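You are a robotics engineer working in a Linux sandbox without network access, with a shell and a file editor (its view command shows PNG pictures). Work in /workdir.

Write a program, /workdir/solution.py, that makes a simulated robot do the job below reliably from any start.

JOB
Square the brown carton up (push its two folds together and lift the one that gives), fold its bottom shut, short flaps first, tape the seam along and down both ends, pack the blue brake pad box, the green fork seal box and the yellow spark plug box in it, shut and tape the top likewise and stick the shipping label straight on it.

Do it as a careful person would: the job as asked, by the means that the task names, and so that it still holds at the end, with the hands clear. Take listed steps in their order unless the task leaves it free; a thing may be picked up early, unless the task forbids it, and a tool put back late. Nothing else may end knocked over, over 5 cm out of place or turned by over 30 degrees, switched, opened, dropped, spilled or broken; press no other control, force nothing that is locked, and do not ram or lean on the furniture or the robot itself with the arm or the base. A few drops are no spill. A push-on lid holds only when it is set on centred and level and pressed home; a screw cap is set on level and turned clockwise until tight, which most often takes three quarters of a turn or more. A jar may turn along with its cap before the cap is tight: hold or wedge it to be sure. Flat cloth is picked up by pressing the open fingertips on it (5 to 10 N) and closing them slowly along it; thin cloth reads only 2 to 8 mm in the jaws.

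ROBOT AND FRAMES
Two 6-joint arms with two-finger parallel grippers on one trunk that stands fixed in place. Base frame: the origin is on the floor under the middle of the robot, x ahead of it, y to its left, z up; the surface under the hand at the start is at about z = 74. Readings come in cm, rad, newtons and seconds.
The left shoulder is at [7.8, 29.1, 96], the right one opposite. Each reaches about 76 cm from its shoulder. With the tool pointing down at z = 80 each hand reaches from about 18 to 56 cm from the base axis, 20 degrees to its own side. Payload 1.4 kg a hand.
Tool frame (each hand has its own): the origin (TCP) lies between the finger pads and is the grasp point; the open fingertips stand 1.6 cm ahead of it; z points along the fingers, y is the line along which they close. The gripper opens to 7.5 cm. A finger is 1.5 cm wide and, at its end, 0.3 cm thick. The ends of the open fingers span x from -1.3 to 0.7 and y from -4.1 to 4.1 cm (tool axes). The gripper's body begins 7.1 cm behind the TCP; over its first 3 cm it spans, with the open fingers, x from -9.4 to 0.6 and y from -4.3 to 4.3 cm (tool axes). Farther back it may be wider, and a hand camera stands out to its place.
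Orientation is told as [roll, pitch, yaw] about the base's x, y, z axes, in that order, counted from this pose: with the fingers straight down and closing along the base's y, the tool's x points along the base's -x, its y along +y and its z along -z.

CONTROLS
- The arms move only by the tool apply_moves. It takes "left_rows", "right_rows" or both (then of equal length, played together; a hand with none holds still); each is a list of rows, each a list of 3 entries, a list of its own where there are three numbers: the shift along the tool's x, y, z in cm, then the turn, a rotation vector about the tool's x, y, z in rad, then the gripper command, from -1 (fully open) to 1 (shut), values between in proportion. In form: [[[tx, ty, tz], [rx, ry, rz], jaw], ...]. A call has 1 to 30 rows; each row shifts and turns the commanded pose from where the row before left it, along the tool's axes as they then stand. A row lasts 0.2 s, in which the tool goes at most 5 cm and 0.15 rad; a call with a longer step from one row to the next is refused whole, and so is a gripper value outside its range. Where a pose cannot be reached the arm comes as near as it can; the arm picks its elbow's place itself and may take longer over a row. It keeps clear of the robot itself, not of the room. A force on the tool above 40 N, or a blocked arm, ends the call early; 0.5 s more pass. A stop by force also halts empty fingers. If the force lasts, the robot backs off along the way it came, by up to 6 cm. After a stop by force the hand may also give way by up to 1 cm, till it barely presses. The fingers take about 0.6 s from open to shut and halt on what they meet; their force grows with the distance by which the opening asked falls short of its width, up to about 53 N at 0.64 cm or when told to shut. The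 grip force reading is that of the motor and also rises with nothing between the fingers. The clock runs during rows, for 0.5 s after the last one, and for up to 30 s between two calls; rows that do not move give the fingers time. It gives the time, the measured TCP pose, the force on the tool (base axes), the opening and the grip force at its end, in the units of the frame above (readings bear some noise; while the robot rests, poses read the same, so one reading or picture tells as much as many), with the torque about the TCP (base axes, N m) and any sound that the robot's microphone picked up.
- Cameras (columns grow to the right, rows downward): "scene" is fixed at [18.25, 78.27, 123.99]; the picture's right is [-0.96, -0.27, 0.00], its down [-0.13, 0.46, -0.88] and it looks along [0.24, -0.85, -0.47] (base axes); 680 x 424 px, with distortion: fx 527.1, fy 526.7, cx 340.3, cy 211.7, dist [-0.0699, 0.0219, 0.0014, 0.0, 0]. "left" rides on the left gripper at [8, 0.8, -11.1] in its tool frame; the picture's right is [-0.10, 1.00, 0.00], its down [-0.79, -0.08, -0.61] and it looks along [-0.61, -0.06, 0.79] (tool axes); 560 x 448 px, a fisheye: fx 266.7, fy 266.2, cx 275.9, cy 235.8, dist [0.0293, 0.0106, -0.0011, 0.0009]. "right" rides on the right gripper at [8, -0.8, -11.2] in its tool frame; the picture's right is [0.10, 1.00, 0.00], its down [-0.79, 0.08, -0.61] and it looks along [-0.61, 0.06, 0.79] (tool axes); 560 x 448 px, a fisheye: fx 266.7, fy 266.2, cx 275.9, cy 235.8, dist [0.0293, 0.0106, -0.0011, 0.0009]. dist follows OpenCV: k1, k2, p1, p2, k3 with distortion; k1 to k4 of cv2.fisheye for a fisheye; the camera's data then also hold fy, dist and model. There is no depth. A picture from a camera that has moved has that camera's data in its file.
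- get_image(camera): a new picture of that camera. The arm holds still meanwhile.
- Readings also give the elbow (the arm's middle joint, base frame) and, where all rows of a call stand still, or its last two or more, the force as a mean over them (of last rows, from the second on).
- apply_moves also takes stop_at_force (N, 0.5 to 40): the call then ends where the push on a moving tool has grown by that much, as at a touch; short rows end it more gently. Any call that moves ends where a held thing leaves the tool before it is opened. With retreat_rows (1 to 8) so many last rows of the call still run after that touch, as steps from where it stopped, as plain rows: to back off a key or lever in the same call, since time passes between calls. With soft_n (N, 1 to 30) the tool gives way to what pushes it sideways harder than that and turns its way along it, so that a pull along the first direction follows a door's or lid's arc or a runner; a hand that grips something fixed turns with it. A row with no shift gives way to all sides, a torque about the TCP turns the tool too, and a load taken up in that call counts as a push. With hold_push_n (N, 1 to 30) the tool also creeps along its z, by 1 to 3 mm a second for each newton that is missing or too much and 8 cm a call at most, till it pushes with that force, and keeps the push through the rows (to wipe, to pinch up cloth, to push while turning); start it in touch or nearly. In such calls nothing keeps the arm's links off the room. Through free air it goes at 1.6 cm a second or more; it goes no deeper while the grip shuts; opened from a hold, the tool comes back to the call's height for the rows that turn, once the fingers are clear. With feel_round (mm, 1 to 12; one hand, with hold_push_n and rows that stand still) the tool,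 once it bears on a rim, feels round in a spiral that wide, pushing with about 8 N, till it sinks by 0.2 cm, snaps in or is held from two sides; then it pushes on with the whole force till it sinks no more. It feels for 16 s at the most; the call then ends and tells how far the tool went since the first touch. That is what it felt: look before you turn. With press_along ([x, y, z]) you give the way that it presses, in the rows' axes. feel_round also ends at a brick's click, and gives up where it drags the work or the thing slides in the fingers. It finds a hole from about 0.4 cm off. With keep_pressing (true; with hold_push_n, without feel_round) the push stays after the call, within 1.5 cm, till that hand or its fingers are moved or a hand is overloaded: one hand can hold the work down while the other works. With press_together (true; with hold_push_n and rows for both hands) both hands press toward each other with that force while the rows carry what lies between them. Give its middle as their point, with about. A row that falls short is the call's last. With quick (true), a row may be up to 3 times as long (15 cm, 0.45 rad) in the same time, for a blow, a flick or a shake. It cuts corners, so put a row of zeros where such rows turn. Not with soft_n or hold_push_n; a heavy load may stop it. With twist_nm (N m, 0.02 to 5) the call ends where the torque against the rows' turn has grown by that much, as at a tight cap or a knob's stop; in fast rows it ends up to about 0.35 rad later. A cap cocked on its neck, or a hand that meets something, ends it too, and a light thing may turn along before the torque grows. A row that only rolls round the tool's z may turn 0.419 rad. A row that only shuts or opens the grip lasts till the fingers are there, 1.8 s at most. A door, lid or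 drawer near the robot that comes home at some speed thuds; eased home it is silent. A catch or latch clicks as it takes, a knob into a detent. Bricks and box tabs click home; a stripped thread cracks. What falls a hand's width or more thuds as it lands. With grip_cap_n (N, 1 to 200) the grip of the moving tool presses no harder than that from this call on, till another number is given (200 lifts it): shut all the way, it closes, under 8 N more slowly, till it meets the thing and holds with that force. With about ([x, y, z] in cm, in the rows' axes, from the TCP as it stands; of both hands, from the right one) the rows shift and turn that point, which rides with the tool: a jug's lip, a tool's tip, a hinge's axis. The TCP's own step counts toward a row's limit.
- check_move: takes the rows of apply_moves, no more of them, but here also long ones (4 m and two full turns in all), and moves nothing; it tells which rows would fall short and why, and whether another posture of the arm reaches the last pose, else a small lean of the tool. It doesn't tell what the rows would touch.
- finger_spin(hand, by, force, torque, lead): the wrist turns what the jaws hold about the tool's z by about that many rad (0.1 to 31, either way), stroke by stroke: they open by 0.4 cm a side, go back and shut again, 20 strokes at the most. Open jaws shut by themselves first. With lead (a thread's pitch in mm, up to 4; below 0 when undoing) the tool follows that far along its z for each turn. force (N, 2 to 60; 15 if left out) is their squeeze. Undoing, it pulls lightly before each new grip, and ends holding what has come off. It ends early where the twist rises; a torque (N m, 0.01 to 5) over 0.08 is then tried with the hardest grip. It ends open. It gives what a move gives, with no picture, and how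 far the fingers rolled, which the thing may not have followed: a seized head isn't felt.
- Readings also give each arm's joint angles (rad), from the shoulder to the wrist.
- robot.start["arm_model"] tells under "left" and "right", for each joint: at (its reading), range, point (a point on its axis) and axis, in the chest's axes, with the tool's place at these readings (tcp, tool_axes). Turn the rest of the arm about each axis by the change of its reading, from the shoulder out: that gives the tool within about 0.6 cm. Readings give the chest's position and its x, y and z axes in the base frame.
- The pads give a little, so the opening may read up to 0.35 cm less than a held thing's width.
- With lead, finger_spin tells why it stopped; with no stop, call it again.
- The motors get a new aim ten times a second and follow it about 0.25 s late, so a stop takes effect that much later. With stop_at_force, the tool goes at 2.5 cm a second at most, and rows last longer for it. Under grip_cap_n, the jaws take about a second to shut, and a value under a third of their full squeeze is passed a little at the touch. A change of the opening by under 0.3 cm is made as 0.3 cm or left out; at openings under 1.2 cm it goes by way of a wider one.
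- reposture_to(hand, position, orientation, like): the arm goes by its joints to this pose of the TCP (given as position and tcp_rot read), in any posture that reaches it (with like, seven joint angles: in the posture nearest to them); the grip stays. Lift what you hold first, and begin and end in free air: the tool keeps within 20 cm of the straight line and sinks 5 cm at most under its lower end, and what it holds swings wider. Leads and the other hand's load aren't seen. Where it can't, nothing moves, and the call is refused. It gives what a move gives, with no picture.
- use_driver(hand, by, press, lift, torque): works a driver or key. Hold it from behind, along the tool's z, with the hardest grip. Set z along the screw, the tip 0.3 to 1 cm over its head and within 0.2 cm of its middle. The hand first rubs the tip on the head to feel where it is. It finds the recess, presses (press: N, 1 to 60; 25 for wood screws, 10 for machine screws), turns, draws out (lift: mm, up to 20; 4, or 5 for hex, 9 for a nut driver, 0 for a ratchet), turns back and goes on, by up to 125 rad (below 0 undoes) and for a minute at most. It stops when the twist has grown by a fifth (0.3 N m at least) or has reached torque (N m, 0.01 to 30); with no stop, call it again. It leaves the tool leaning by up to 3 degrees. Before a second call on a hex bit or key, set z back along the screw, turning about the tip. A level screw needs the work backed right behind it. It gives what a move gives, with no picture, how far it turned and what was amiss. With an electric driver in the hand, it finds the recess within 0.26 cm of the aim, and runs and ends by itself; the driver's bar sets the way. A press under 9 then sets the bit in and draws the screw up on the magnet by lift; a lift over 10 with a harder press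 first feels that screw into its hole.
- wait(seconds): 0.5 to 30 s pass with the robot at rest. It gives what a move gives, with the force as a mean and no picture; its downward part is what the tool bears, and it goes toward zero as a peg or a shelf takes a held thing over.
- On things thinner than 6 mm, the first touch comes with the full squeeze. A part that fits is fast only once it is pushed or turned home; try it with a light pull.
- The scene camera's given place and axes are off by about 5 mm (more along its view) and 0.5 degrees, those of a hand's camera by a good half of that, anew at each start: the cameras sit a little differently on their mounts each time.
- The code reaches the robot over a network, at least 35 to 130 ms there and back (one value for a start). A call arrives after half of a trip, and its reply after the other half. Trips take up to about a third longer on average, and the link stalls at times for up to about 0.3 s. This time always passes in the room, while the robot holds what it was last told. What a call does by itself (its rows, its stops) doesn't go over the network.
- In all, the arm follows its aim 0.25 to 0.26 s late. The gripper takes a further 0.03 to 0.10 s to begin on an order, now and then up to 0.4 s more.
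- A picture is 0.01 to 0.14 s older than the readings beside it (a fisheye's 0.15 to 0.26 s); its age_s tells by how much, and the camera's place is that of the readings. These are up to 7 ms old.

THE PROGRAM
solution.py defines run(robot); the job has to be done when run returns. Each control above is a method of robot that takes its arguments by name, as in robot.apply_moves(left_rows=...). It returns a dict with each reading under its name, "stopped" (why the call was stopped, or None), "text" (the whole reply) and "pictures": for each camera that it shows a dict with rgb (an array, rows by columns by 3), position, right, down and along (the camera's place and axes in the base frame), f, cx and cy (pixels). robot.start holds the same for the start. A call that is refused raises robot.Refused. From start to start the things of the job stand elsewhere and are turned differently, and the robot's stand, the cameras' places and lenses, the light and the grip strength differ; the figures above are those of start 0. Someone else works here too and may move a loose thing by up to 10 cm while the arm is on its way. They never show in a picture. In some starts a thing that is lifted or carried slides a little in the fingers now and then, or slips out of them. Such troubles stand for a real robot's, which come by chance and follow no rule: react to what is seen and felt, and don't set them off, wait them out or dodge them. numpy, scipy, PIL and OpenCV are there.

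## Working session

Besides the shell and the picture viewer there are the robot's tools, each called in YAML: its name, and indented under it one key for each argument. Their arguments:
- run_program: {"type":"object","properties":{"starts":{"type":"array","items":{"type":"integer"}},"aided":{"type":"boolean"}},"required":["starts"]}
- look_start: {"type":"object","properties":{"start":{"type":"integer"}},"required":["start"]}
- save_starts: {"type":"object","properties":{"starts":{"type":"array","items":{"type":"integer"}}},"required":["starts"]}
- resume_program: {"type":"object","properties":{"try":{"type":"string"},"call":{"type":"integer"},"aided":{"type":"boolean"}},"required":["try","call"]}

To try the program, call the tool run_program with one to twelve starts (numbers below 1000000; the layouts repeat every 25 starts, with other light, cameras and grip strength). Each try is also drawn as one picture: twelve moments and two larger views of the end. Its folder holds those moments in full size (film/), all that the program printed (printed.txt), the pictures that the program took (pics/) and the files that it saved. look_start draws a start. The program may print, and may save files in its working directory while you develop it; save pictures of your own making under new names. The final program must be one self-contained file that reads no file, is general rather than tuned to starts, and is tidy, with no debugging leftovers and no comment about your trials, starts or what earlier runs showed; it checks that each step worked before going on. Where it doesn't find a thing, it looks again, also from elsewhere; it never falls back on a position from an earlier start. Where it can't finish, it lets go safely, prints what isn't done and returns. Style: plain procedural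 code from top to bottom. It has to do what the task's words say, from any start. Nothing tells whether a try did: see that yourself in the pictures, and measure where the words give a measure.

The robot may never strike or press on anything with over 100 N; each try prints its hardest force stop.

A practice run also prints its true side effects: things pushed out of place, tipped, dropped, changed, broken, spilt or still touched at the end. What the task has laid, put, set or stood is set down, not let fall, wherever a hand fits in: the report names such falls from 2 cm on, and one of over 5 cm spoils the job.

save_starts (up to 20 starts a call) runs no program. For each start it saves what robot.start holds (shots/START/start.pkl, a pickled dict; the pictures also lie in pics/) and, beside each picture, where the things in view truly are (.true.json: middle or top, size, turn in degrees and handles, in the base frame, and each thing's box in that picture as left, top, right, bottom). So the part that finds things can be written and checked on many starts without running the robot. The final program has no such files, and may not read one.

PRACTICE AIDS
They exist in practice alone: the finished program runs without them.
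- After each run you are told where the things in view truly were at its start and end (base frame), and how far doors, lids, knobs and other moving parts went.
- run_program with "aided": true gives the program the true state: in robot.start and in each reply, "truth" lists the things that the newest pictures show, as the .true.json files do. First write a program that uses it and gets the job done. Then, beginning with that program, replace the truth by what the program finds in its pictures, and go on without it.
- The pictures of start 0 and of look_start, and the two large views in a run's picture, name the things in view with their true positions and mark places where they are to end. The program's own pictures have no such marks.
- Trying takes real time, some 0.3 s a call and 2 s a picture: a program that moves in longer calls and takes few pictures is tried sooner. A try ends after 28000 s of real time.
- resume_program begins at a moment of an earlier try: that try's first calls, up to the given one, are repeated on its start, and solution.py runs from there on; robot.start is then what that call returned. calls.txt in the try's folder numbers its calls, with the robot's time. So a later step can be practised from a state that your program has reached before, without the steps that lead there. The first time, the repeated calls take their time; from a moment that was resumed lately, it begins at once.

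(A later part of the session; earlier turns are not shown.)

```bash
cd /workdir; cat src/e_carton.py src/f_flaps.py src/h_pack.py src/y_run.py
```

```text
# ---------------------------------------------------------------- squaring the carton and turning it over

FAR, LEFT, NEAR, RIGHT = range(4)
STAND = (np.zeros(3), np.column_stack([EZ, EY, -EX]))
TOP = 5.3
STRAIGHT, SHUT = (0, 0, 0, 0), (90, 90, 90, 90)


def world(goal):
    """A pose given from the carton's middle, with z up and y toward its left end, in the robot's frame."""
    G = rot(EZ, heading(S.place[1][:, 1]) - 90)
    return S.place[0] + G @ goal[0], G @ goal[1]


def way(*direction):
    return world((np.zeros(3), np.eye(3)))[1] @ vec(*direction)


def square_up():
    """Push the two folds together, lift the right one as it gives, and bend the walls on past square so that they stay so."""
    survey(squares=range(2, 136, 12))
    if 74 < S.shape[0] < 106:
        return
    start = max(2.0, S.shape[0])
    lean = lambda: WIDE * vec(0, -cos(S.shape[0]), sin(S.shape[0]))
    base = lambda: (S.place[0] - S.place[1] @ lean() / 2 - BOARD * EZ, S.place[1])
    on = lambda point, R, tip: at(within(base(), *point), base()[1] @ R, tip)
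    fixed = surroundings("carton", "table")

    near = np.interp(norm(within(base(), 0, -26, 0)[:2] - (6, -30)), (45, 50), (2.5, 4))

    def left_pose(x, y=11.2, up=0.0):
        R = tool(0, x[0], 0, -x[1])
        low = (TIP + (0.8, 0.3, 0), TIP + (-0.8, 0.3, 0), TIP + (0.8, -0.3, 0))
        return on((-near, y, up - min((R @ (p - low[2]))[2] for p in low)), R, low[2])

    def right_pose(x, angle, out=0.0, up=0.0):
        return on((-near, -11.1 - out - WIDE * cos(angle), 0.45 + up + WIDE * sin(angle)), tool(0, x[0], 0, 30), vec(0.6, 0.95, 1.6))

    def nest_pose(x, angle, r=15.2, slid=0.0):
        Q = rot(EX, min(x[1], 90 - angle / 2))
        ridge = vec(2 - near, -11 - slid - r * cos(angle), 0.5 + r * sin(angle))
        return on(ridge - Q @ EZ * (0.1 + 1.5 / math.tan(rad(angle / 2))), Q @ tool(0, x[0]), vec(0.6, 0, 1.6))

    slid_to = lambda slid, angle: lying(*within(base(), 0, -slid, 0)[:2], heading(base()[1][:, 0]), angle)
    room = lambda slid: clearance(filled([corners(b) for b in panels(slid_to(slid, 135), 135)[3:6]], 1.5), fixed).min()
    slid = next((d for d in range(12) if room(d) > 1.8), 12)
    free = lambda hand, gap, *goals: (ease(hand, goal, fixed, gap, touching=True) for goal in goals)
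    xl = decide("hold the left fold", lambda x: free("left", 0, left_pose(x, 12), left_pose(x, 12, 5)), (15, 30), (15, 5))
    xs = decide("slide the carton", lambda x: free("left", 0, left_pose(x, 11 - slid, 1.8), left_pose(x, 11 - slid, 5)), xl, (15, 10))
    xr = decide("lift the right fold", lambda x: free("right", 1.3, right_pose(x, 2), right_pose(x, 2, 1, 3), right_pose(x, 62)), (8,), (10,))
    nest = functools.partial(nest_pose, decide("bend the walls", lambda x: free("right", 3, nest_pose(x, 68), nest_pose(x, 72, 15.2, slid), nest_pose(x, 80, 19, slid)), (28, 50), (10, 4)))
    make_room("left", left_pose(xl, 12, 5))
    approach("left", left_pose(xl, 12, 4), 0)
    approach("right", right_pose(xr, start, 1, 3), 1.3)
    confirm()
    move(v=1, left=left_pose(xl, 12, 1.5), right=right_pose(xr, start, 1, 1.5))
    settle(*HANDS)
    down = 2.5 * (start < 5)
    pushes = lambda left, right: dict(left=base()[1] @ left, right=base()[1] @ right)
    move(v=0.4, left=left_pose(xl, 12), right=right_pose(xr, start, 0.9), push=pushes((0, 0, -4), (0, 0, -down)))
    move(v=0.3, left=left_pose(xl), right=right_pose(xr, start), push=pushes((0, -5, -4), (0, 5, -down))); th('in')
    if start < 8:
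        move(n=4, left=left_pose(xl), right=right_pose(xr, start + 0.8), push=pushes((0, -14, -5), (0, 14, 0.4))); th('F')
        move(n=5, left=left_pose(xl), right=right_pose(xr, 8), push=pushes((0, -20, -5), (0, 20, 0.6))); th('a8')
    before = max(8, start)
    for angle, force in ((18, 18), (32, 13), (48, 9), (62, 6)):
        if angle > before:
            f = force * unit(vec(0, LONG + WIDE * cos(angle), -WIDE * sin(angle))) - 0.5 * EZ
            play(dict(left=[left_pose(xl)], right=[right_pose(xr, a) for a in np.linspace(before, angle, 7)[1:]]), pushes((0, -f[1], -5), f)); th('a%d' % angle)
            before = angle
            if miss("right") @ base()[1][:, 1] > 3.5 or abs(miss("left")[1]) > 2.5:
                raise Trouble("a finger slipped off the carton's fold")
    move(n=8, right=nest(68), gap=dict(right=3), push=dict(right=base()[1] @ (0, 2, -3))); th('nest')
    move(n=4, left=left_pose(xl, 11.0, 1.8), right=nest(72), push=pushes((0, -2, 0), (0, 0, -4))); th('up')
    if slid:
        shares = np.linspace(0, 1, slid + 3)
        play(dict(left=[left_pose(xl + t * (xs - xl), 11 - t * slid, 1.8) for t in shares], right=[nest(72, slid=t * slid) for t in shares]),
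             pushes((0, -4.5, 0), (0, 0.5, -4))); th('slid')

    def sweep(a, b, force):
        f = force * vec(0, cos(b), -sin(b)) + 1.5 * vec(0, sin(b), cos(b))
        play(dict(right=[nest(t, slid=slid) for t in np.linspace(a, b, int((b - a) / 3) + 2)[1:]]), dict(right=base()[1] @ f)); th('a%d' % b, ['right'])

    sweep(72, 78, 8)
    move(n=3, left=left_pose(xs, 14 - slid, 5), push=dict(left=np.zeros(3)))
    S.room["carton"] = panels(slid_to(slid, 90), 90)
    travel("left", PARK["left"])
    sweep(78, 95, 8)
    sweep(95, 118, 7)
    angle = 118
    while angle < 138 and where("right", vec(0, 0, 1.0))[2] > TABLE + 11.6:
        sweep(angle, angle + 4, 6)
        angle += 4
    rest(8); th('held')
    play(dict(right=[nest(t, 15.2 + 0.06 * (angle - t), slid) for t in np.linspace(angle, 80, 18)]), dict(right=np.zeros(3)))
    move(v=2, right=nest(80, 19, slid)); th('free')
    note_carton(slid_to(slid, 86), (86, STRAIGHT, STRAIGHT))
    survey(squares=range(2, 136, 12))
    if not 74 < S.shape[0] < 106:
        raise Trouble("the carton does not stay square")


def free_place(x, y, yaw, deep):
    """x, y and heading of the carton at a place or to its right, clear of the tray and the feeder."""
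    things = S.room["tray"] + S.room["feeder"]
    room = lambda y: clearance(filled([corners((vec(x, y, TABLE), rot(EZ, yaw), vec(11.4, deep / 2, 1)))], 1.5), things).min()
    return vec(x, next((y - d for d in range(14) if room(y - d) > 2.5), y - 14), yaw)


def stood(spot, tipped=0):
    """The carton's pose at x, y and heading, tipped by an angle about its length, away from the robot."""
    along = S.place[1][:, 1]
    return resting((vec(*spot[:2], 0), rot(EZ, spot[2] - heading(along)) @ rot(along, tipped) @ S.place[1]), S.shape)


def shift_carton(end, force=8.0):
    """Clamp the carton's end walls between the hands and take it to another pose.
    It is clamped over its middle as it is to stand, so that its own weight turns it the same way as the hands do."""
    shape, up = S.shape, end[1].T @ EZ
    blocks = panels((np.zeros(3), np.eye(3)), *shape)
    middle = np.average([c for c, _, _ in blocks], axis=0, weights=[s[0] * s[1] for _, _, s in blocks])
    pivot = np.clip(middle + up * 5, -vec(3.6, 0, 5), vec(3.6, 0, 5)) * (1, 0, 1)
    turns = abs(S.place[1][2] @ up) < 0.7

    n = max(4, steps(S.place, end, 1.2, 4.5))
    share = np.r_[0, np.linspace(0, 1, n + 1), 1]
    stages = lambda: [S.place] + [shifted(resting(between(S.place, end, t), shape), EZ) for t in share[1:-1]] + [end]
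    places = stages()
    normal = lambda hand, k: places[k][1][:, 1] * side_of(hand)

    def pose_at(hand, x, k, off=0.0):
        s, out = side_of(hand), normal(hand, k)
        R = tool(heading(s * out) - 90, x[0] + (x[1] - x[0]) * share[k], x[2], -s * x[3])
        return fingertips(within(places[k], *pivot) + out * (LONG / 2 + BOARD + off - pivot[2] / math.tan(rad(shape[0])) * s), out, R, OPEN)

    routes, fixed = {}, surroundings("carton")
    for hand in HANDS:
        def judge(x):
            yield (x[0] - x[1]) / 60 if turns else 2 - abs(x[0] - x[1]) / 8
            for k, off in ((-1, 3), (0, 3), (-1, 0), (0, 0), (n // 2, 0), (n // 4, 0), (-n // 4, 0)):
                yield ease(hand, pose_at(hand, x, k, off), fixed + panels(places[k], *shape), OPEN, touching=True)
        routes[hand] = functools.partial(pose_at, hand, decide("clamp the carton", judge, (70, -10, 0, 25) if turns else (35, 35, 0, 25), (15, 20, 15, 10)))
    force = min(norm(bearable(h, routes[h](k), -force * normal(h, k))) for h in HANDS for k in (0, -1))
    squeeze = lambda k, f: {h: -f * normal(h, k) + 0.5 * EZ * (k not in (0, -1)) for h in HANDS}
    make_room("left", routes["left"](0, 3))
    for hand in HANDS:
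        approach(hand, routes[hand](0, 3), OPEN, foremost(normal(hand, 0), routes[hand](0)[1], OPEN))
    confirm()
    places = stages()
    move(v=1, **{h: routes[h](0, 0.6) for h in HANDS})
    settle(*HANDS)
    move(v=0.3, n=4, **{h: routes[h](0) for h in HANDS}, push=squeeze(0, force), lenient=2); th('clamp'); log('force', force)
    play({h: line(routes[h](0), routes[h](1), 2) + [routes[h](k) for k in range(2, n // 2 + 2)] for h in HANDS}, squeeze(n // 2 + 1, force), lenient=2); th('half')
    note_carton(end, shape)
    play({h: [routes[h](k) for k in range(n // 2 + 2, n + 2)] for h in HANDS}, squeeze(-2, force), lenient=2); th('turned')
    move(v=0.3, **{h: routes[h](-1) for h in HANDS}, push=squeeze(-1, force), lenient=2); th('down')
    move(n=4, **{h: routes[h](-1, 0.4) for h in HANDS}, push=squeeze(-1, 0))
    move(v=1, **{h: routes[h](-1, 3) for h in HANDS}); th('free')


def tip_over(wanted):
    """Give the carton a quarter turn, which leaves its x pointing as wanted: up (1), down (-1) or level (0)."""
    if abs(S.place[1][2, 0] - wanted) > 0.5:
        before = S.place
        try:
            survey()
            shift_carton(stood(S.spot["turning"], 90))
            survey()
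        except Trouble:
            let_go()
            if S.place is not before and abs(S.place[1][2, 0] - wanted) < 0.5:
                note_carton(resting((S.place[0], rot(S.place[1][:, 1], -90) @ S.place[1]), S.shape), S.shape)
            raise


def stand_up():
    """Turn the lying carton onto the end that points away from the robot; from then on its x points up."""
    attempt(tip_over, -1)
    note_carton((S.place[0], S.place[1] @ rot(EY, 180)), (180 - S.shape[0], S.shape[2], S.shape[1]))


def to_work(loose=()):
    """Look at the standing carton, and take it to its place for work if it is not there."""
    survey(loose)
    work = S.spot["work"]
    if norm(S.place[0][:2] - work[:2]) > 3 or abs(wrap(heading(S.place[1][:, 1]) - work[2])) > 9:
        shift_carton(stood(work))
        survey(loose)


# ---------------------------------------------------------------- folding the flaps

def hinge(flap):
    """The middle of an upper flap's hinge, and the direction into the carton there."""
    c, A, s = panels(STAND, *S.shape)[3 * flap]
    return c + s[0] * EZ, A[:, 2]


def carton_with(angles):
    return panels(S.place, *with_flaps(S.shape, angles))


def note_flaps(angles):
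    note_carton(S.place, with_flaps(S.shape, angles))


def hold_carton(hand):
    """Pinch the upright near flap from above, toward the hand's own end. Gives the pose to leave by."""
    along = side_of(hand) * EY
    blocks = surroundings("carton") + [b for i, b in enumerate(S.room["carton"]) if i != 3 * NEAR + 2]
    pose_at = lambda x, up=0.0: world((hinge(NEAR)[0] + (FLAP - 1.5 + up) * EZ + x[1] * along, tool(-90, x[0])))

    def judge(x):
        yield (9.5 - x[1]) / 2
        yield (x[1] - 4) / 2
        for up in (0, 4):
            yield ease(hand, pose_at(x, up), blocks, 3.0, touching=True)

    x = decide("hold the carton", judge, (30 * side_of(hand), 7), (25, 2))
    make_room(hand, pose_at(x), pose_at(x, 4))
    approach(hand, pose_at(x, 4), 3.0)
    confirm()
    move(v=1, **{hand: pose_at(x)})
    settle(hand)
    if not shut(hand, 25, 0.12, 0.8):
        raise Trouble("the near flap is not between the fingers")
    stay(hand, push={hand: -3 * EZ}); th('pinch')
    return pose_at(x, 4)


def release(hand, leave):
    stay(hand, push={hand: np.zeros(3)})
    stay(hand, gap={hand: 3.0})
    move(v=1, **{hand: leave})


def off_middle(angle):
    """How far toward the held near wall a short flap is pushed at least, lest the carton be pushed askew and jam it."""
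    return np.interp(angle, (30, 50, 100), (5.6, 4.8, -5))


def push_over(hand, flap, route, *angles):
    """Push a short flap through the angles while the other hand holds the carton against it."""
    for a, b in itertools.pairwise(angles):
        level = 2.8 * way(*hinge(flap)[1]) * cos(b)
        play({hand: [route(t) for t in np.linspace(a, b, int((b - a) / 4) + 2)[1:]], other(hand): [S.aim[other(hand)]]},
             {hand: level - 2.8 * EZ * sin(b), other(hand): -level - 3 * EZ}); th('a%d' % b)
        if norm(miss(hand)) > 2.5:
            raise Trouble("a short flap does not give")


def crimp(flap, limit, held):
    """With the right hand astride a short flap's hinge, take the flap down into the carton and pinch it toward its wall,
    so that it springs back to about level. While the carton is held, the flap is first pushed over from upright."""
    left = np.sign(hinge(flap)[1][1])
    gap = lambda angle: np.interp(angle, (90, 123, 135, 152), (7.2, 6.4, 3.8, 2.1))

    def pose_at(x, angle):
        middle, inward = hinge(flap)
        r = np.interp(angle, (50, 90, 123, 135, 152), (6, 5.2, 5.7, 4.5, 3.6))
        aside = np.clip(x[2], off_middle(angle) if held else -5, 5.6)
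        lean = np.clip(x[1], np.interp(angle, (60, 123), (-15, 5)), 20)
        tip = middle + r * sin(angle) * inward + r * cos(angle) * EZ - aside * EX
        return world(at(tip, tool(heading(left * inward) - np.interp(angle, (30, 70), (102, 90)), x[0], 0, left * lean), TIP + left * gap(angle) / 2 * EY))

    if not held:
        travel("left", PARK["left"])
    fixed = surroundings("carton")
    route = plan("fold a short flap", "right", pose_at, (limit, 123, 90) + (65, 40, -15) * held, lambda a: fixed + carton_with({flap: max(a, 0)}), gap,
                 [(5, 12, 2)], (12, 8, 2.5))
    approach("right", route(-15) if held else shifted(route(90), 4 * EZ), gap(0), TIP + left * 3 * EY)
    if held:
        push_over("right", flap, route, -15, 0, 12, 30, 60, 90)
    else:
        confirm()
        move(v=0.6, right=route(90), push=dict(right=-2.3 * EZ)); th('a90')
    for angle in (106, 123, 135, limit):
        move(v=0.6, n=4, right=route(angle), gap=dict(right=gap(angle)), push=dict(right=-2.3 * EZ), lenient=2); th('k%d' % angle)
        if norm(miss("right")) > 2.2:
            raise Trouble("a short flap does not give")
    rest(10)
    move(n=5, right=route(123), gap=dict(right=gap(123)), push=dict(right=np.zeros(3)), lenient=2)
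    move(v=1, right=route(90), gap=dict(right=gap(90)), lenient=2)
    move(v=1, right=shifted(route(90), 4 * EZ)); th('free')
    note_flaps({flap: 92})


def fold_right_flap(limit):
    to_work()
    leave = hold_carton("left")
    crimp(RIGHT, limit, True)
    release("left", leave)


def push_left_flap(limit=128):
    """The left hand pushes the left flap well over, so that it stays low enough to be crimped."""
    to_work()
    leave = hold_carton("right")

    def pose_at(x, angle):
        middle, inward = hinge(LEFT)
        out, r = EZ * sin(angle) - inward * cos(angle), np.interp(angle, (30, 70, 120), (6.3, 6.5, 5.5))
        place = middle + r * (inward * sin(angle) + EZ * cos(angle)) + out * BOARD / 2 - np.clip(x[3], max(off_middle(angle), -3), 5.6) * EX
        return world(fingertips(place, out, tool(x[0] - 90, x[1] + np.interp(angle, (0, 60, 128), (82, 55, 38)), x[2])))

    fixed = surroundings("carton")
    route = plan("fold a short flap", "left", pose_at, (limit, 100, 70, 50, 30, -15), lambda a: fixed + carton_with({LEFT: max(a, 0)}), lambda a: 0,
                 [(0, 0, 0, 0), (0, 0, 70, 0), (0, 0, -70, 0)], (12, 8, 35, 2))
    approach("left", route(-15), 0)
    push_over("left", LEFT, route, -15, 0, 12, 30, 60, 90, limit)
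    rest(10)
    play(dict(left=[route(t) for t in np.linspace(limit, 45, 14)[1:]]), dict(left=np.zeros(3))); th('free')
    note_flaps({LEFT: 75})
    travel("left", PARK["left"])
    release("right", leave)


def crimp_left_flap(limit):
    to_work()
    crimp(LEFT, limit, False)


def crease(flap, limit=84):
    """Pinch a long flap's left end and turn it about its hinge, bearing down on the carton meanwhile."""
    to_work((FAR, NEAR))
    start = S.shape[2][flap]
    if start > 36:
        return

    def pose_at(x, angle, back=0.0):
        middle, inward = hinge(flap)
        return world(swung(at(middle + x[1] * EY + x[2] * EZ, tool(-90, x[0]), back * EZ), middle, np.cross(EZ, inward), angle))

    fixed, blocks = surroundings("carton"), S.room["carton"]

    def judge(x):
        yield (10.3 - x[1]) * 2
        yield (6.2 - x[2]) * 2
        yield (x[2] - 4) * 2
        for angle, back in ((limit, 0), (60, 0), (start, 4.5), (start, 0), (40, 0), (50, 4.5)):
            near = fixed + [blocks[3 * (2 - flap) + 2]] + (blocks[::3] if angle < 70 else [])
            yield 2 * ease("left", pose_at(x, angle, back), near, 3.0 if back else 0.3, touching=True)

    x = decide("crease a long flap", judge, (75, 9.3, 5.5), (12, 0.7, 0.5), -0.6)
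    make_room("left", pose_at(x, start), pose_at(x, limit))
    approach("left", pose_at(x, start, 4.5), 3.5)
    confirm()
    move(v=1, left=pose_at(x, start))
    settle("left")
    if not shut("left", 200, 0.1, 0.8):
        raise Trouble("a long flap is not between the fingers")
    p, R = S.aim["left"]
    S.push["left"] = (np.zeros(3), R.T @ (world((hinge(flap)[0] + x[1] * EY, R))[0] - p))
    stay("left", push=dict(left=-6 * EZ)); th('pinch', ['left'])
    for a, b in itertools.pairwise(np.linspace(start, limit, 4)):
        play(dict(left=[pose_at(x, t) for t in np.linspace(a, b, 8)[1:]])); th('a%d' % b, ['left'])
    rest(8)
    play(dict(left=[pose_at(x, t) for t in np.linspace(limit, 52, 8)[1:]]), dict(left=np.zeros(3)))
    stay("left", gap=dict(left=2.5))
    move(v=1, left=pose_at(x, 52, 4.5)); th('free', ['left'])
    note_flaps({flap: 48})
    survey(loose=(FAR, NEAR))
    if S.shape[2][flap] < 36:
        raise Trouble("a long flap has sprung back")


def fold_flaps(limit):
    attempt(fold_right_flap, limit)
    attempt(push_left_flap)
    attempt(crimp_left_flap, limit)
    attempt(crease, NEAR)
    attempt(crease, FAR)


# ---------------------------------------------------------------- packing

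def note_label(x):
    S.spot["label"], S.room["feeder"] = x, carried(upright(*x, 0), [block((-3.5, 8.6), (-6, 6), (TABLE, LABEL_HIGH))])


def note_box(name, x, floor):
    size = BOXES[name][1]
    S.spot[name], S.room[name] = x, [(*upright(*x, floor + size[2] / 2), size / 2)]


def seek_supplies(x, y):
    """Find the tray and the label's feeder round a place."""
    tray = label = None
    for how in ((14, 32, 20), (10, 34, 50), (18, 30, -10)):
        cams = [watch("left", corners(block((x - 16, x + 20), (y - 14, y + 14), (TABLE, TABLE + 4))), *how)]
        tray = tray or find_tray(cams, around(x, y, 30))
        label = find_label(cams, around(x + 12, y, 26)) if label is None else label
        if tray is not None and label is not None:
            S.room["tray"], S.room["boxes"] = [tray], [(tray[0] + EZ, tray[1], tray[2] + (-1.5, -1.5, 1))]
            return note_label(label)
    raise Trouble("the tray and the label were not both found")


# ---------------------------------------------------------------- the job

def get_ready():
    """Calibrate, find the things, and choose places for the carton and the gun."""
    flat = calibrate()
    x, y = flat[:2]
    note_carton(lying(*flat, 2), (2, STRAIGHT, STRAIGHT))
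    S.room["table"] = [block((x - 20, 120), (-130, 80), (60, TABLE))]
    S.room["leaflet"] = [block((x + 23, 120), (y - 35, y + 30), (TABLE, TABLE + 24))]
    S.room["unseen"] = [block((x - 20, 120), (-130, 80), (TABLE, TABLE + 8))]
    attempt(seek_supplies, x - 2, y + 30)
    attempt(seek_gun, x + 3, y - 39)
    del S.room["unseen"]
    S.spot["work"], S.spot["turning"] = free_place(max(46, x - 5), -23, 125, 18), free_place(max(44, x - 7), -18, 92, 25)
    S.spot["home"], S.spot["rest"] = S.spot["gun"], gun_rest(flat)
```

```bash
cd /workdir; cat src/z_dev.py; tail -3 solution.py; cat lg.sh; cat L.py
```

```text
# ---- development helpers
import pickle, base64
np.set_printoptions(precision=2, suppress=True, linewidth=190)


def log(*a):
    with open('log.txt', 'a') as f:
        print(*a, file=f)


class Counter:
    def __init__(s, robot, n=0):
        s.r, s.n, s.start, s.Refused = robot, n, robot.start, robot.Refused
    def __getattr__(s, k):
        f = getattr(s.r, k)
        def g(*a, **kw):
            s.n += 1
            return f(*a, **kw)
        return g


def trail(h):
    return '%.1f/%.0f' % (norm(S.cmd[h][0] - reading(h)[0]), norm(turn_of(S.cmd[h][1].T @ reading(h)[1])))


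def log_reply():
    t = [l for l in S.last['text'].split('\n') if not re.match(r'(left_|right_|time|chest|truth|left joints allow|right joints allow)', l) and l.strip()]
    t = [l for l in t if not l.startswith('stops so far')]
    if t or S.last['stopped']:
        log('   !!', getattr(S.robot, 'n', ''), [trail(h) for h in HANDS], ' | '.join(t)[:220])


def truth(reply=None):
    return {t["name"].replace('brown carton ', ''): t for t in (reply or S.last).get("truth", [])}


def th(tag, hands=HANDS, point=TIP):
    T = truth()
    c = T.get('brown carton') or dict(centre=0, yaw=0, tilt=0)
    ab = lambda k: ''.join(w[0] for w in k.split())[:2]
    log(f'{tag:7s}#{getattr(S.robot, "n", "")}', c['centre'], c['yaw'], c['tilt'], ' '.join(f"{ab(k)}={t['now']:.0f}" for k, t in sorted(T.items(), key=lambda k: k[0].split()[::-1]) if 'now' in t and abs(t['now']) > 0.6 and k not in ('back wall',) and not (k == 'right wall' and 'left wall' in T)),
        *[f"{h[0].upper()}{where(h, point).round(1)} e{(where(h, point) - S.aim[h][0] - S.aim[h][1] @ point).round(1)} F{np.round(S.last[h + '_contact_force']).astype(int)} g{opening(h):.1f} d{trail(h)}" for h in hands])
    return (T.get('left wall') or T.get('right wall') or {}).get('now')


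def checkpoint(name, **extra):
    st = {k: v for k, v in vars(S).items() if not k.startswith('__') and k not in ('robot', 'last')}
    pickle.dump((S.robot.n, st, extra), open(f'ck_{name}.pkl', 'wb'))
    log('checkpoint', name, 'call', S.robot.n)


def restore(robot):
    n, st, extra = pickle.loads(base64.b64decode(CHECKPOINT))
    for k, v in st.items():
        setattr(S, k, v)
    S.robot, S.last = Counter(robot, n), robot.start
    return extra


def shot(name, tag):
    cam = look(name)
    pickle.dump({k: v for k, v in cam.items() if k not in ('tint',)} | {'free': cam['free'].astype(np.uint8), 'hand': {h: pose(h) for h in HANDS}, 'white': S.white.get(name), 'truth': truth()}, open(f'p_{tag}.pkl', 'wb'))
    cv2.imwrite(f'p_{tag}.png', cam['rgb'][:, :, ::-1])
    return cam


def keep(cam, tag):
    pickle.dump({k: v for k, v in cam.items() if k not in ('tint',)} | {'free': cam['free'].astype(np.uint8), 'hand': {h: pose(h) for h in HANDS}, 'white': S.white.get(cam['name']), 'truth': truth(), 'cal': dict(S.cal)}, open(f'p_{tag}.pkl', 'wb'))
    cv2.imwrite(f'p_{tag}.png', cam['rgb'][:, :, ::-1])


def dev_carton(place, shape):
    T = truth(); B = panels(place, *shape)
    walls = np.array([t['centre'] for k, t in T.items() if re.fullmatch(r'\w+ wall|brown carton', k)])
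    if not len(walls): return ()
    mine = np.array([b[0] for b in B[::3]]); d = cdist(walls, mine)
    return 'err', (mine[d.argmin(1)] - walls).mean(0), 'spread %.2f' % np.std(mine[d.argmin(1)] - walls, axis=0).max(), 'sq', (T.get('left wall') or T.get('right wall') or {}).get('now')


_look = look
def look(name):
    cam = _look(name)
    meta = {k: v for k, v in cam.items() if k not in ('tint', 'rgb', 'free')} | dict(
        free=np.packbits(cam['free'] > 0.5), png=cv2.imencode('.png', cam['rgb'], [cv2.IMWRITE_PNG_COMPRESSION, 1])[1], white=S.white.get(name), truth=truth(), hand={h: pose(h) for h in HANDS}, n=getattr(S.robot, 'n', 0),
        state={k: getattr(S, k) for k in ('cal', 'room', 'spot', 'place', 'shape', 'thing', 'grip')}, gaps={h: opening(h) for h in HANDS})
    with open('cams.pkl', 'ab') as f:
        pickle.dump(meta, f)
    return cam
        if name == globals().get('STOP'): return
FROM = 'folded'
STOP = 'taped'
#!/bin/bash
# lg.sh run [from-pattern] [lines]
f=$(ls -d runs/$1* | head -1)/log.txt
if [ -n "$2" ]; then sed -n "/$2/,\$p" $f; else cat $f; fi | sed 's/  */ /g; s/\[ /[/g; s/ \]/]/g' | cut -c1-${W:-190} | head -${3:-70}
import glob, json
for _f in sorted(glob.glob('/workdir/src/*.py')): exec(compile(open(_f).read(), _f, 'exec'))
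def log(*a): print(*a)
def load(f):
    c=pickle.load(open(f,'rb')); rgb=c['rgb'].astype(np.float32)
    c['tint']=np.log((rgb[...,[0,2]]+10)/(rgb[...,[1]]+10))-c['white']; c['free']=c['free'].astype(np.float32); return c
def draw(c,blocks,col=(0,255,0),im=None,k=2):
    if im is None: im=cv2.resize(c['rgb'][:,:,::-1],None,fx=k,fy=k,interpolation=cv2.INTER_CUBIC)
    P,T=edge_points(blocks,edge_samples(blocks,0.4))
    i,px,n=outline(c,blocks,P,T)
    for p in px: cv2.circle(im,tuple(np.round((p+0.5)*k-0.5).astype(int)),1,col,-1)
    return im
def cams_of(run):
    d=glob.glob(f'/workdir/runs/{run}*')[0]; out={}
    with open(d+'/cams.pkl','rb') as f:
        while True:
            try: c=pickle.load(f)
            except EOFError: break
            out[c['n']]=dict(c,dir=d)
    return out
def full(c):
    import os
    c=dict(c); rgb=cv2.imdecode(c['png'],1); c['rgb']=rgb; rgb=rgb.astype(np.float32)
    c['tint']=np.log((rgb[...,[0,2]]+10)/(rgb[...,[1]]+10))-c['white']; c['free']=np.unpackbits(c['free']).reshape(rgb.shape[:2]).astype(np.float32)
    for k,v in c['state'].items(): setattr(S,k,v)
    return c
```

resume_program:
  try: "069_start1"
  call: 353
  aided: true

```text
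start 1: the program ran to its end; ended at 755 s after 61 calls; force stops 0; side effects: pc carton back bottom is still touched; pc gun is still touched; picture: runs/071_start1/film.png
truly, at the start (base frame, cm): brown carton middle [48.0, -12.0, 74.2], turned -90.0 degrees; blue brake pad box middle [46.6, 25.2, 75.8], turned -9.0 degrees; brown carton inside top [43.5, -12.0, 81.8], turned -90.0 degrees; green fork seal box middle [43.9, 10.5, 75.7], turned -10.0 degrees; yellow spark plug box middle [45.8, 17.7, 75.7], turned -8.0 degrees; shipping label middle [59.9, 13.0, 81.5], turned -90.0 degrees; brown carton left bottom flap middle [39.5, -8.5, 74.8], turned to 0.0 degrees (shut 90.0, open 0.0); brown carton front bottom flap middle [39.1, -12.0, 74.2], turned to 0.0 degrees (shut 90.0, open 0.0); brown carton left wall middle [48.0, -8.5, 74.8], turned to 2.0 degrees (shut 90.0, open 0.0); brown carton back bottom flap middle [39.1, -27.0, 75.1], turned to 0.0 degrees (shut 90.0, open 0.0); brown carton right bottom flap middle [39.5, -30.5, 74.4], turned to -0.0 degrees (shut 90.0, open 0.0); brown carton back wall middle [48.0, -27.0, 75.1], turned to 178.0 degrees (shut 90.0, open 0.0); brown carton left top flap middle [56.5, -8.5, 74.8], turned to 0.0 degrees (shut 90.0, open 0.0); brown carton front top flap middle [56.9, -12.0, 74.2], turned to 0.0 degrees (shut 90.0, open 0.0); brown carton right wall middle [48.0, -30.5, 74.4], turned to 2.0 degrees (shut 90.0, open 0.0); brown carton back top flap middle [56.9, -27.0, 75.1], turned to 0.0 degrees (shut 90.0, open 0.0)
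truly, at the end (base frame, cm): brown carton middle [26.1, -4.8, 86.2], turned -91.0 degrees; blue brake pad box middle [46.7, 25.3, 75.8], turned -10.0 degrees; brown carton inside top [33.6, -4.9, 90.9], turned -91.0 degrees; shipping label middle [59.9, 13.0, 81.5], turned -90.0 degrees; red tape gun middle [34.1, -5.8, 106.7], turned -68.0 degrees; brown carton right bottom flap middle [33.4, -12.0, 90.9], turned to 93.2 degrees (shut 90.0, open 0.0); brown carton back wall middle [41.5, -4.4, 86.6], turned to 87.6 degrees (shut 90.0, open 0.0); brown carton right wall middle [33.7, -15.8, 86.4], turned to 92.4 degrees (shut 90.0, open 0.0); brown carton back bottom flap middle [37.5, -4.3, 91.5], turned to 90.4 degrees (shut 90.0, open 0.0); brown carton front bottom flap middle [28.9, -4.9, 93.7], turned to 52.2 degrees (shut 90.0, open 0.0); brown carton left bottom flap middle [33.9, 2.8, 90.8], turned to 94.1 degrees (shut 90.0, open 0.0); brown carton right top flap middle [33.9, -15.8, 77.9], turned to -0.1 degrees (shut 90.0, open 0.0); brown carton back top flap middle [41.9, -4.4, 77.8], turned to -2.9 degrees (shut 90.0, open 0.0); brown carton left wall middle [33.9, 6.6, 86.4], turned to 92.4 degrees (shut 90.0, open 0.0); brown carton front top flap middle [26.4, -4.8, 77.3], turned to 0.6 degrees (shut 90.0, open 0.0); brown carton left top flap middle [34.2, 6.2, 77.9], turned to 5.1 degrees (shut 90.0, open 0.0)
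truly, parts that move: brown carton left bottom flap turns from 90 (shut) to 0 (open) degrees: 0 at the start, 0 to 94.2 on the way, 94.1 at the end; brown carton front bottom flap turns from 90 (shut) to 0 (open) degrees: 0 at the start, 0 to 88.9 on the way, 52.2 at the end; brown carton left wall turns from 90 (shut) to 0 (open) degrees: 2 at the start, 2 to 92.4 on the way, 92.4 at the end; brown carton back bottom flap turns from 90 (shut) to 0 (open) degrees: 0 at the start, 0 to 90.5 on the way, 90.4 at the end; brown carton right bottom flap turns from 90 (shut) to 0 (open) degrees: -0 at the start, -0 to 93.3 on the way, 93.2 at the end; brown carton back wall turns from 90 (shut) to 0 (open) degrees: 178 at the start, 87.6 to 178 on the way, 87.6 at the end; brown carton left top flap turns from 90 (shut) to 0 (open) degrees: 0 at the start, 0 to 5.1 on the way, 5.1 at the end; brown carton front top flap turns from 90 (shut) to 0 (open) degrees: 0 at the start, 0 to 0.7 on the way, 0.6 at the end
FAILED taped an arm fell short of its way
```

```bash
cd /workdir; W=230 ./lg.sh 071 "" 90
```

```text
carton [0.03 0.08 0.12 91.44 48.69 45.35] [0.92 0.58 0.91] [0.97 0.92 0.99] err [-0.04 -0.45 0.] spread 0.02 sq 88.5
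gun [55.36 -56.8 28.76] 0.71 0.81
gun again [-0.22 0.13 0.42] 0.8292682926829268
gun #373 [40.4, -25.4, 86.6] -55.0 90 bb=47 fb=48 lb=94 rb=93 ft=1 lw=88 R[37.2 -63.3 78.3] e[0.3 -0.1 -0.] F[0 0 -6] g2.2 d3.9/6
decide press the flaps shut [46.36] 1.0
carton [-0.11 0.18 -0.03 90.75] [0.96 0.58 0.82] [1. 0.85 0.95] err [-0.15 -0.27 0.] spread 0.05 sq 88.5
p2 #386 [40.4, -25.4, 86.6] -55.0 90 bb=71 fb=74 lb=94 rb=93 bt=1 lw=88 L[43.9 -17.2 93.9] e[0.2 0. 0.5] F[2 -2 8] g6.0 d5.4/9
p3 #387 [40.4, -25.4, 86.6] -55.0 90 bb=85 fb=86 lb=94 rb=93 bt=1 lw=88 L[44.1 -17.4 92.8] e[0.4 -0.2 0.9] F[0 1 10] g4.5 d8.9/15
force [-0. -0. -7.9]
carton [-0.16 -0.68 -0.52 89.74] [0.81 0.77 1.] [0.96 0.97 0.98] err [-0.34 -0.95 0.] spread 0.10 sq 88.5
decide steady the carton [-65.03 -6.43 -40.14 4.87 4.02] 1.0
roll -13.5 -5.8 0 [0.17 0.36 0.13] [1. -4. -3.] [40.4, -25.4, 86.6] 4.1/8
roll -12.5 -5.8 0 [0.1 2.07 -0.09] [3. -7. -2.] [39.2, -23.6, 86.6] 4.0/8
roll -12.5 -1.2 0 [-0.67 3.3 -0.65] [-2. -1. -6.] [38.2, -22.5, 86.6] 4.2/7
roll -13.0 -1.2 0 [-0.58 1.7 -0.01] [-2. 3. -6.] [38.2, -22.5, 86.6] 3.5/9
roll -13.0 1.75 0 [0.22 0.39 0.43] [-3. 4. -6.] [38.2, -22.5, 86.6] 2.7/6
roll -10.3 1.75 0 [0.08 0.39 0.15] [2. -5. -1.] [38.2, -22.5, 86.6] 4.0/9
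roll -10.3 1.15 0 [-1.32 0.32 -1.7] [1. -1. -3.] [38.2, -22.5, 86.6] 2.4/6
roll -3 1.15 0 [-1.57 -3.87 -2.26] [2. -6. -3.] [37.1, -21.0, 86.6] 3.4/5
let go #402 [35.3, -18.4, 86.6] -56.0 90 bb=53 fb=55 lb=94 rb=93 lw=87 L[41.7 -14.3 96.3] e[0.2 -0.3 0.4] F[2 -4 2] g4.5 d1.1/1 R[51.6 -27.3 109.5] e[0.3 -1.1 -2.7] F[4 0 -2] g2.2 d3.1/6
roll 10.3 1.15 45 [-3.11 -2.64 -0.79] [-4. -4. -2.] [28.5, -3.8, 88.2] 3.4/8
top #405 [28.5, -3.8, 88.2] -80.0 89 bb=43 fb=60 lb=94 rb=93 bt=1 lt=4 lw=87 L[27.7 36.2 98.6] e[0.1 0.1 0.1] F[1 1 1] g4.5 d0.8/1 R[35.5 -5.7 107.2] e[0.1 -2.2 -1.7] F[-1 -6 -2] g2.2 d3.4/8
checkpoint top call 405
steady #410 [27.8, -5.2, 86.8] -83.0 88 bb=90 fb=53 lb=94 rb=93 lw=89 L[48.3 -17.6 94.] e[-0.2 -1.4 1.4] F[1 -5 16] g0.0 d10.9/13 R[35.1 -5.2 106.2] e[-0.3 -1.8 -2.6] F[-1 -5 -2] g2.2 d3.7/9
roll 10.3 1.75 45 [-0.83 -0.36 -0.55] [-1. -0. -6.] [26.1, -4.8, 86.2] 4.0/7
roll 13.1 1.75 45 [-0.24 0.24 -0.22] [-2. -2. -6.] [26.1, -4.8, 86.2] 2.9/5
 !! 413 ['9.6/10', '0.4/3'] right hand out of reach, approached as far as the arm can: row 6 (row 6: the arm would meet the other arm; short by 0.5 cm and 0.0 rad)
FAILED taped an arm fell short of its way
```

View /workdir/runs/071_start1/film.png

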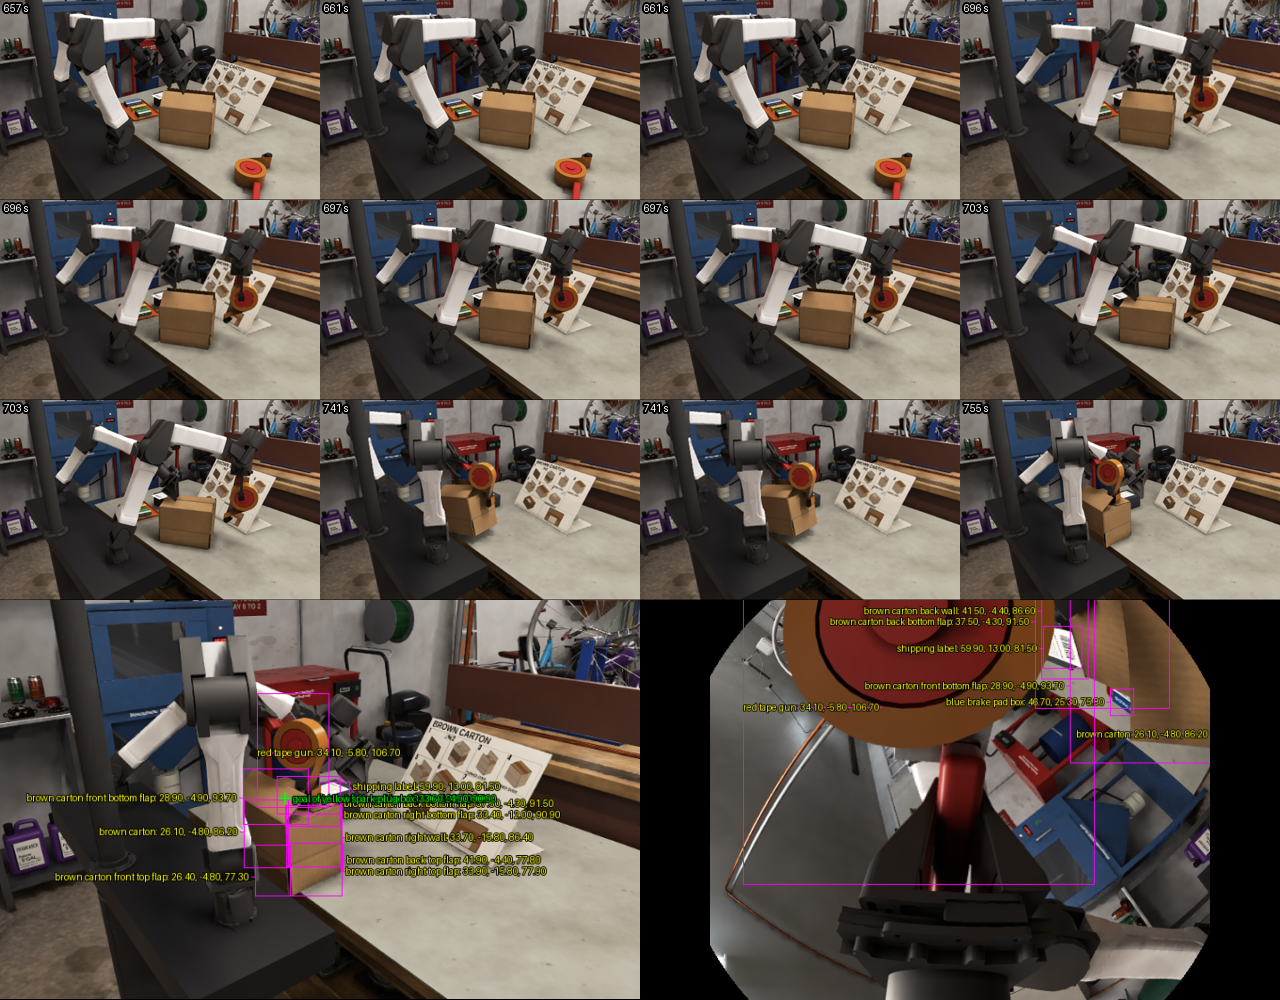

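```bash
cd /workdir; ls dev; cat dev/e26.py; ls runs | tail -30 | tr '\n' ' '; grep -l "roll\b" runs/0[4-6]*/log.txt
```

```text
e1.py
e10.py
e11.py
e12.py
e13.py
e14.py
e15.py
e16.py
e17.py
e18.py
e19.py
e2.py
e20.py
e21.py
e22.py
e23.py
e24.py
e25.py
e26.py
e27.py
e28.py
e29.py
e3.py
e30.py
e31.py
e32.py
e4.py
e5.py
e6.py
e7.py
e8.py
e9.py
f.py
g.py
h.py
lib.py
model.py
p1.py
room1.py
sq.py
th.py
x1.py

def run(robot):
    restore(robot)
    pl = standing(42.04, -14.64, 108.3, 12.6); shape = (89, (0,) * 4, (90,) * 4)
    S.room['carton'] = panels(pl, *shape)
    d = pl[1][:, 1]
    END = LONG / 2 + BOARD + ROLLER
    g = lambda *a: taping(pl, *a)
    def rp(tag):
        p = where('right', intool(WORK_GRIP, 0, 0, 0)) - pl[0]
        log(tag, 'along %.1f high %.1f aside %.1f' % (p @ d, p[2] - 5.3 - ROLLER, p @ pl[1][:, 2]), np.round(S.last['right_contact_force']))
    def go(tag, *a, f=0 * EZ, v=0.5, n=3):
        move(v=v, n=n, right=g(*a), push=dict(right=f)); rp(tag)
    go('press', -END, -5.5, 0, f=5 * d)
    go('up', -END, -1.2, 0, f=5 * d)
    go('off', -END - 0.5, -1.2, 0)
    go('over', -END - 0.5, ROLLER + 0.6, 0)
    go('over', -10.3, ROLLER + 0.6, 0); settle('right'); rp('s')
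    go('down', -10.3, ROLLER, 0, f=-5 * EZ); shot('scene', 'a')
    a = -10.3
    for hop in (3, 3.5, 4, 4.6):
        go('up', a, ROLLER + 0.7, 0)
        a += hop
        go('hop', a, ROLLER + 0.7, 0); settle('right')
        go('down', a, ROLLER, 0, f=-5 * EZ)
        if a > -4 and S.gap['left'] < 5:
            shot('scene', 'b')
            stay('left', push=dict(left=0 * EZ))
            move(v=1, left=shifted(S.aim['left'], 4 * EZ + 4 * d)); th('let go')
            travel('left', (vec(44, 10, 103), tool(-65, 35)), OPEN)
    shot('scene', 'c')
    go('away', a, ROLLER + 9, 0, v=2)
    move(v=2, right=g(10, ROLLER + 1, 10, 1.5))
    go('down', 10, ROLLER, 10, 1.5, f=-5 * EZ)
    go('back', 3, ROLLER, 10, 1.5, f=-5 * EZ)
    go('away', 3, ROLLER + 9, 0, v=2); shot('scene', 'd')
    move(v=2, right=g(-3, ROLLER + 1, 0, -5))
    go('down', -3, ROLLER, 0, -5, f=-5 * EZ)
    go('aside', 4, ROLLER, 0, -5, f=-5 * EZ)
    go('away', 4, ROLLER + 9, 0, v=2); shot('scene', 'e')
045_start1 046_start1 047_start1 048_start1 049_start1 050_start1 051_start1 052_start1 053_start1 054_start1 055_start1 056_start1 057_start1 058_start1 059_start1 060_start1 061_start1 062_start1 063_start1 064_start1 065_start1 066_start106 066_start114 066_start118 066_start124 067_start1 068_start1 069_start1 070_start1 071_start1 
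```

```bash
cd /workdir; for r in 052 053 054 055 056 057 058 059 060; do echo "== $r"; grep -E "along|p3|press" runs/${r}_start1/log.txt | sed 's/  */ /g' | cut -c1-150 | head -9; done 2>/dev/null | head -70; cat dev/e25.py | head -50
```

```text
== 052
== 053
== 054
== 055
press [30.45] 0.9999913443657688
p3 #241 [35.2, -17.6, 85.9] -59.0 86 bb=90 fb=90 lb=91 rb=95 bt=-2 ft=-41 lt=-26 rt=1 lw=88 L[40.2 -9.8 92. ] e[0.6 0.1 0.1] F[ 0 0 18] g4.5
== 056
press [33.08] 1.0
p3 #240 [35.0, -16.6, 86.6] -71.0 90 bb=90 fb=90 lb=92 rb=95 bt=1 ft=1 lt=1 lw=91 L[40.1 -9.7 92.1] e[-0.4 0.2 0.2] F[ 1 0 20] g4.5
== 057
press #258 [35.0, -16.7, 86.6] -71.0 90 bb=90 fb=90 lb=92 rb=95 bt=1 ft=1 lt=1 lw=91 L[39.3 3.2 77.9] e[-0.3 0. 0.3] F[-1 1 20] g4.5 R[ 46.2 -26.5 86.
== 058
press #258 [35.0, -16.7, 86.6] -71.0 90 bb=90 fb=90 lb=92 rb=95 bt=1 ft=1 lt=1 lw=91 R[ 46.1 -26.6 86.3] e[ 0.1 -0. -0.1] F[ 4 -6 -4] g2.2
== 059
3N along 1.5 high -0.2 aside -0.1 [-2. -2. -3.]
0N along 1.5 high -0.3 aside -0.0 [-3. -1. -8.]
up1 along 1.5 high 0.8 aside -0.2 [-3. -1. -7.]
up2 along 1.5 high 1.8 aside -0.2 [-1. -1. -7.]
on along 3.7 high 1.1 aside -0.2 [-1. -1. -2.]
down along 3.7 high -0.2 aside -0.3 [ 2. 2. -0.]
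2N along 5.5 high -0.3 aside -0.2 [-2. -3. -4.]
1N along 7.6 high -0.3 aside -0.2 [-3. -2. -6.]
0N along 9.9 high -0.2 aside -0.1 [-1. -2. -7.]
== 060
press along -12.6 high -6.8 aside -0.1 [ 4. -7. -3.]
up along -12.5 high -3.0 aside -0.1 [ 2. -6. -7.]
off along -12.5 high -2.7 aside 0.3 [-3. 1. -6.]
over along -12.8 high 0.3 aside 0.1 [-2. 0. -6.]
over along -9.6 high 0.4 aside 0.0 [ 3. -0. -1.]
s along -10.2 high 0.5 aside 0.1 [-3. 0. -7.]
down along -10.3 high -0.2 aside 0.4 [-0. 0. 1.]
up along -10.4 high 0.2 aside 0.3 [-3. 1. -5.]
hop along -6.8 high 0.7 aside -0.1 [ 2. -0. -3.]

def run(robot):
    restore(robot)
    pl = standing(42.04, -14.64, 108.3, 12.6); shape = (89, (0,) * 4, (90,) * 4)
    S.room['carton'] = panels(pl, *shape)
    d = pl[1][:, 1]
    END = LONG / 2 + BOARD + ROLLER
    g = lambda *a: taping(pl, *a)
    R = ['right']
    def rp(tag):
        p = where('right', intool(WORK_GRIP, 0, 0, 0)) - pl[0]
        log(tag, 'along %.1f high %.1f aside %.1f' % (p @ d, p[2] - 5.3 - ROLLER, p @ pl[1][:, 2]), np.round(S.last['right_contact_force']))
    stay('left', push=dict(left=0 * EZ))
    move(v=1, left=shifted(S.aim['left'], 4 * EZ + 4 * d))
    travel('left', (vec(44, 10, 103), tool(-65, 35)), OPEN)
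    move(v=0.3, n=5, right=g(0.5, ROLLER, 5), push=dict(right=-3 * EZ)); rp('3N')
    move(v=0.3, n=5, right=g(0.5, ROLLER, 5), push=dict(right=0 * EZ)); rp('0N')
    for h in (1, 2):
        move(v=0.3, right=g(0.5, ROLLER + h, 5)); rp('up%d' % h)
    shot('scene', 'a')
    move(v=0.3, right=g(3, ROLLER + 1, 5)); rp('on')
    move(v=0.3, right=g(3, ROLLER, 5), push=dict(right=-2 * EZ)); rp('down')
    move(v=0.3, right=g(5, ROLLER, 5)); rp('2N'); shot('scene', 'b')
    move(v=0.3, right=g(7, ROLLER, 5), push=dict(right=-1 * EZ)); rp('1N')
    move(v=0.3, right=g(9, ROLLER, 5), push=dict(right=0 * EZ)); rp('0N'); shot('scene', 'c')
    for h in (1, 2, 3, 4, 5, 6, 7, 8):
        move(v=0.3, right=g(9, ROLLER + h, 5)); rp('up%d' % h)
        if h in (3, 5, 8): shot('scene', 'd%d' % h)
    shot('left', 'l')
```

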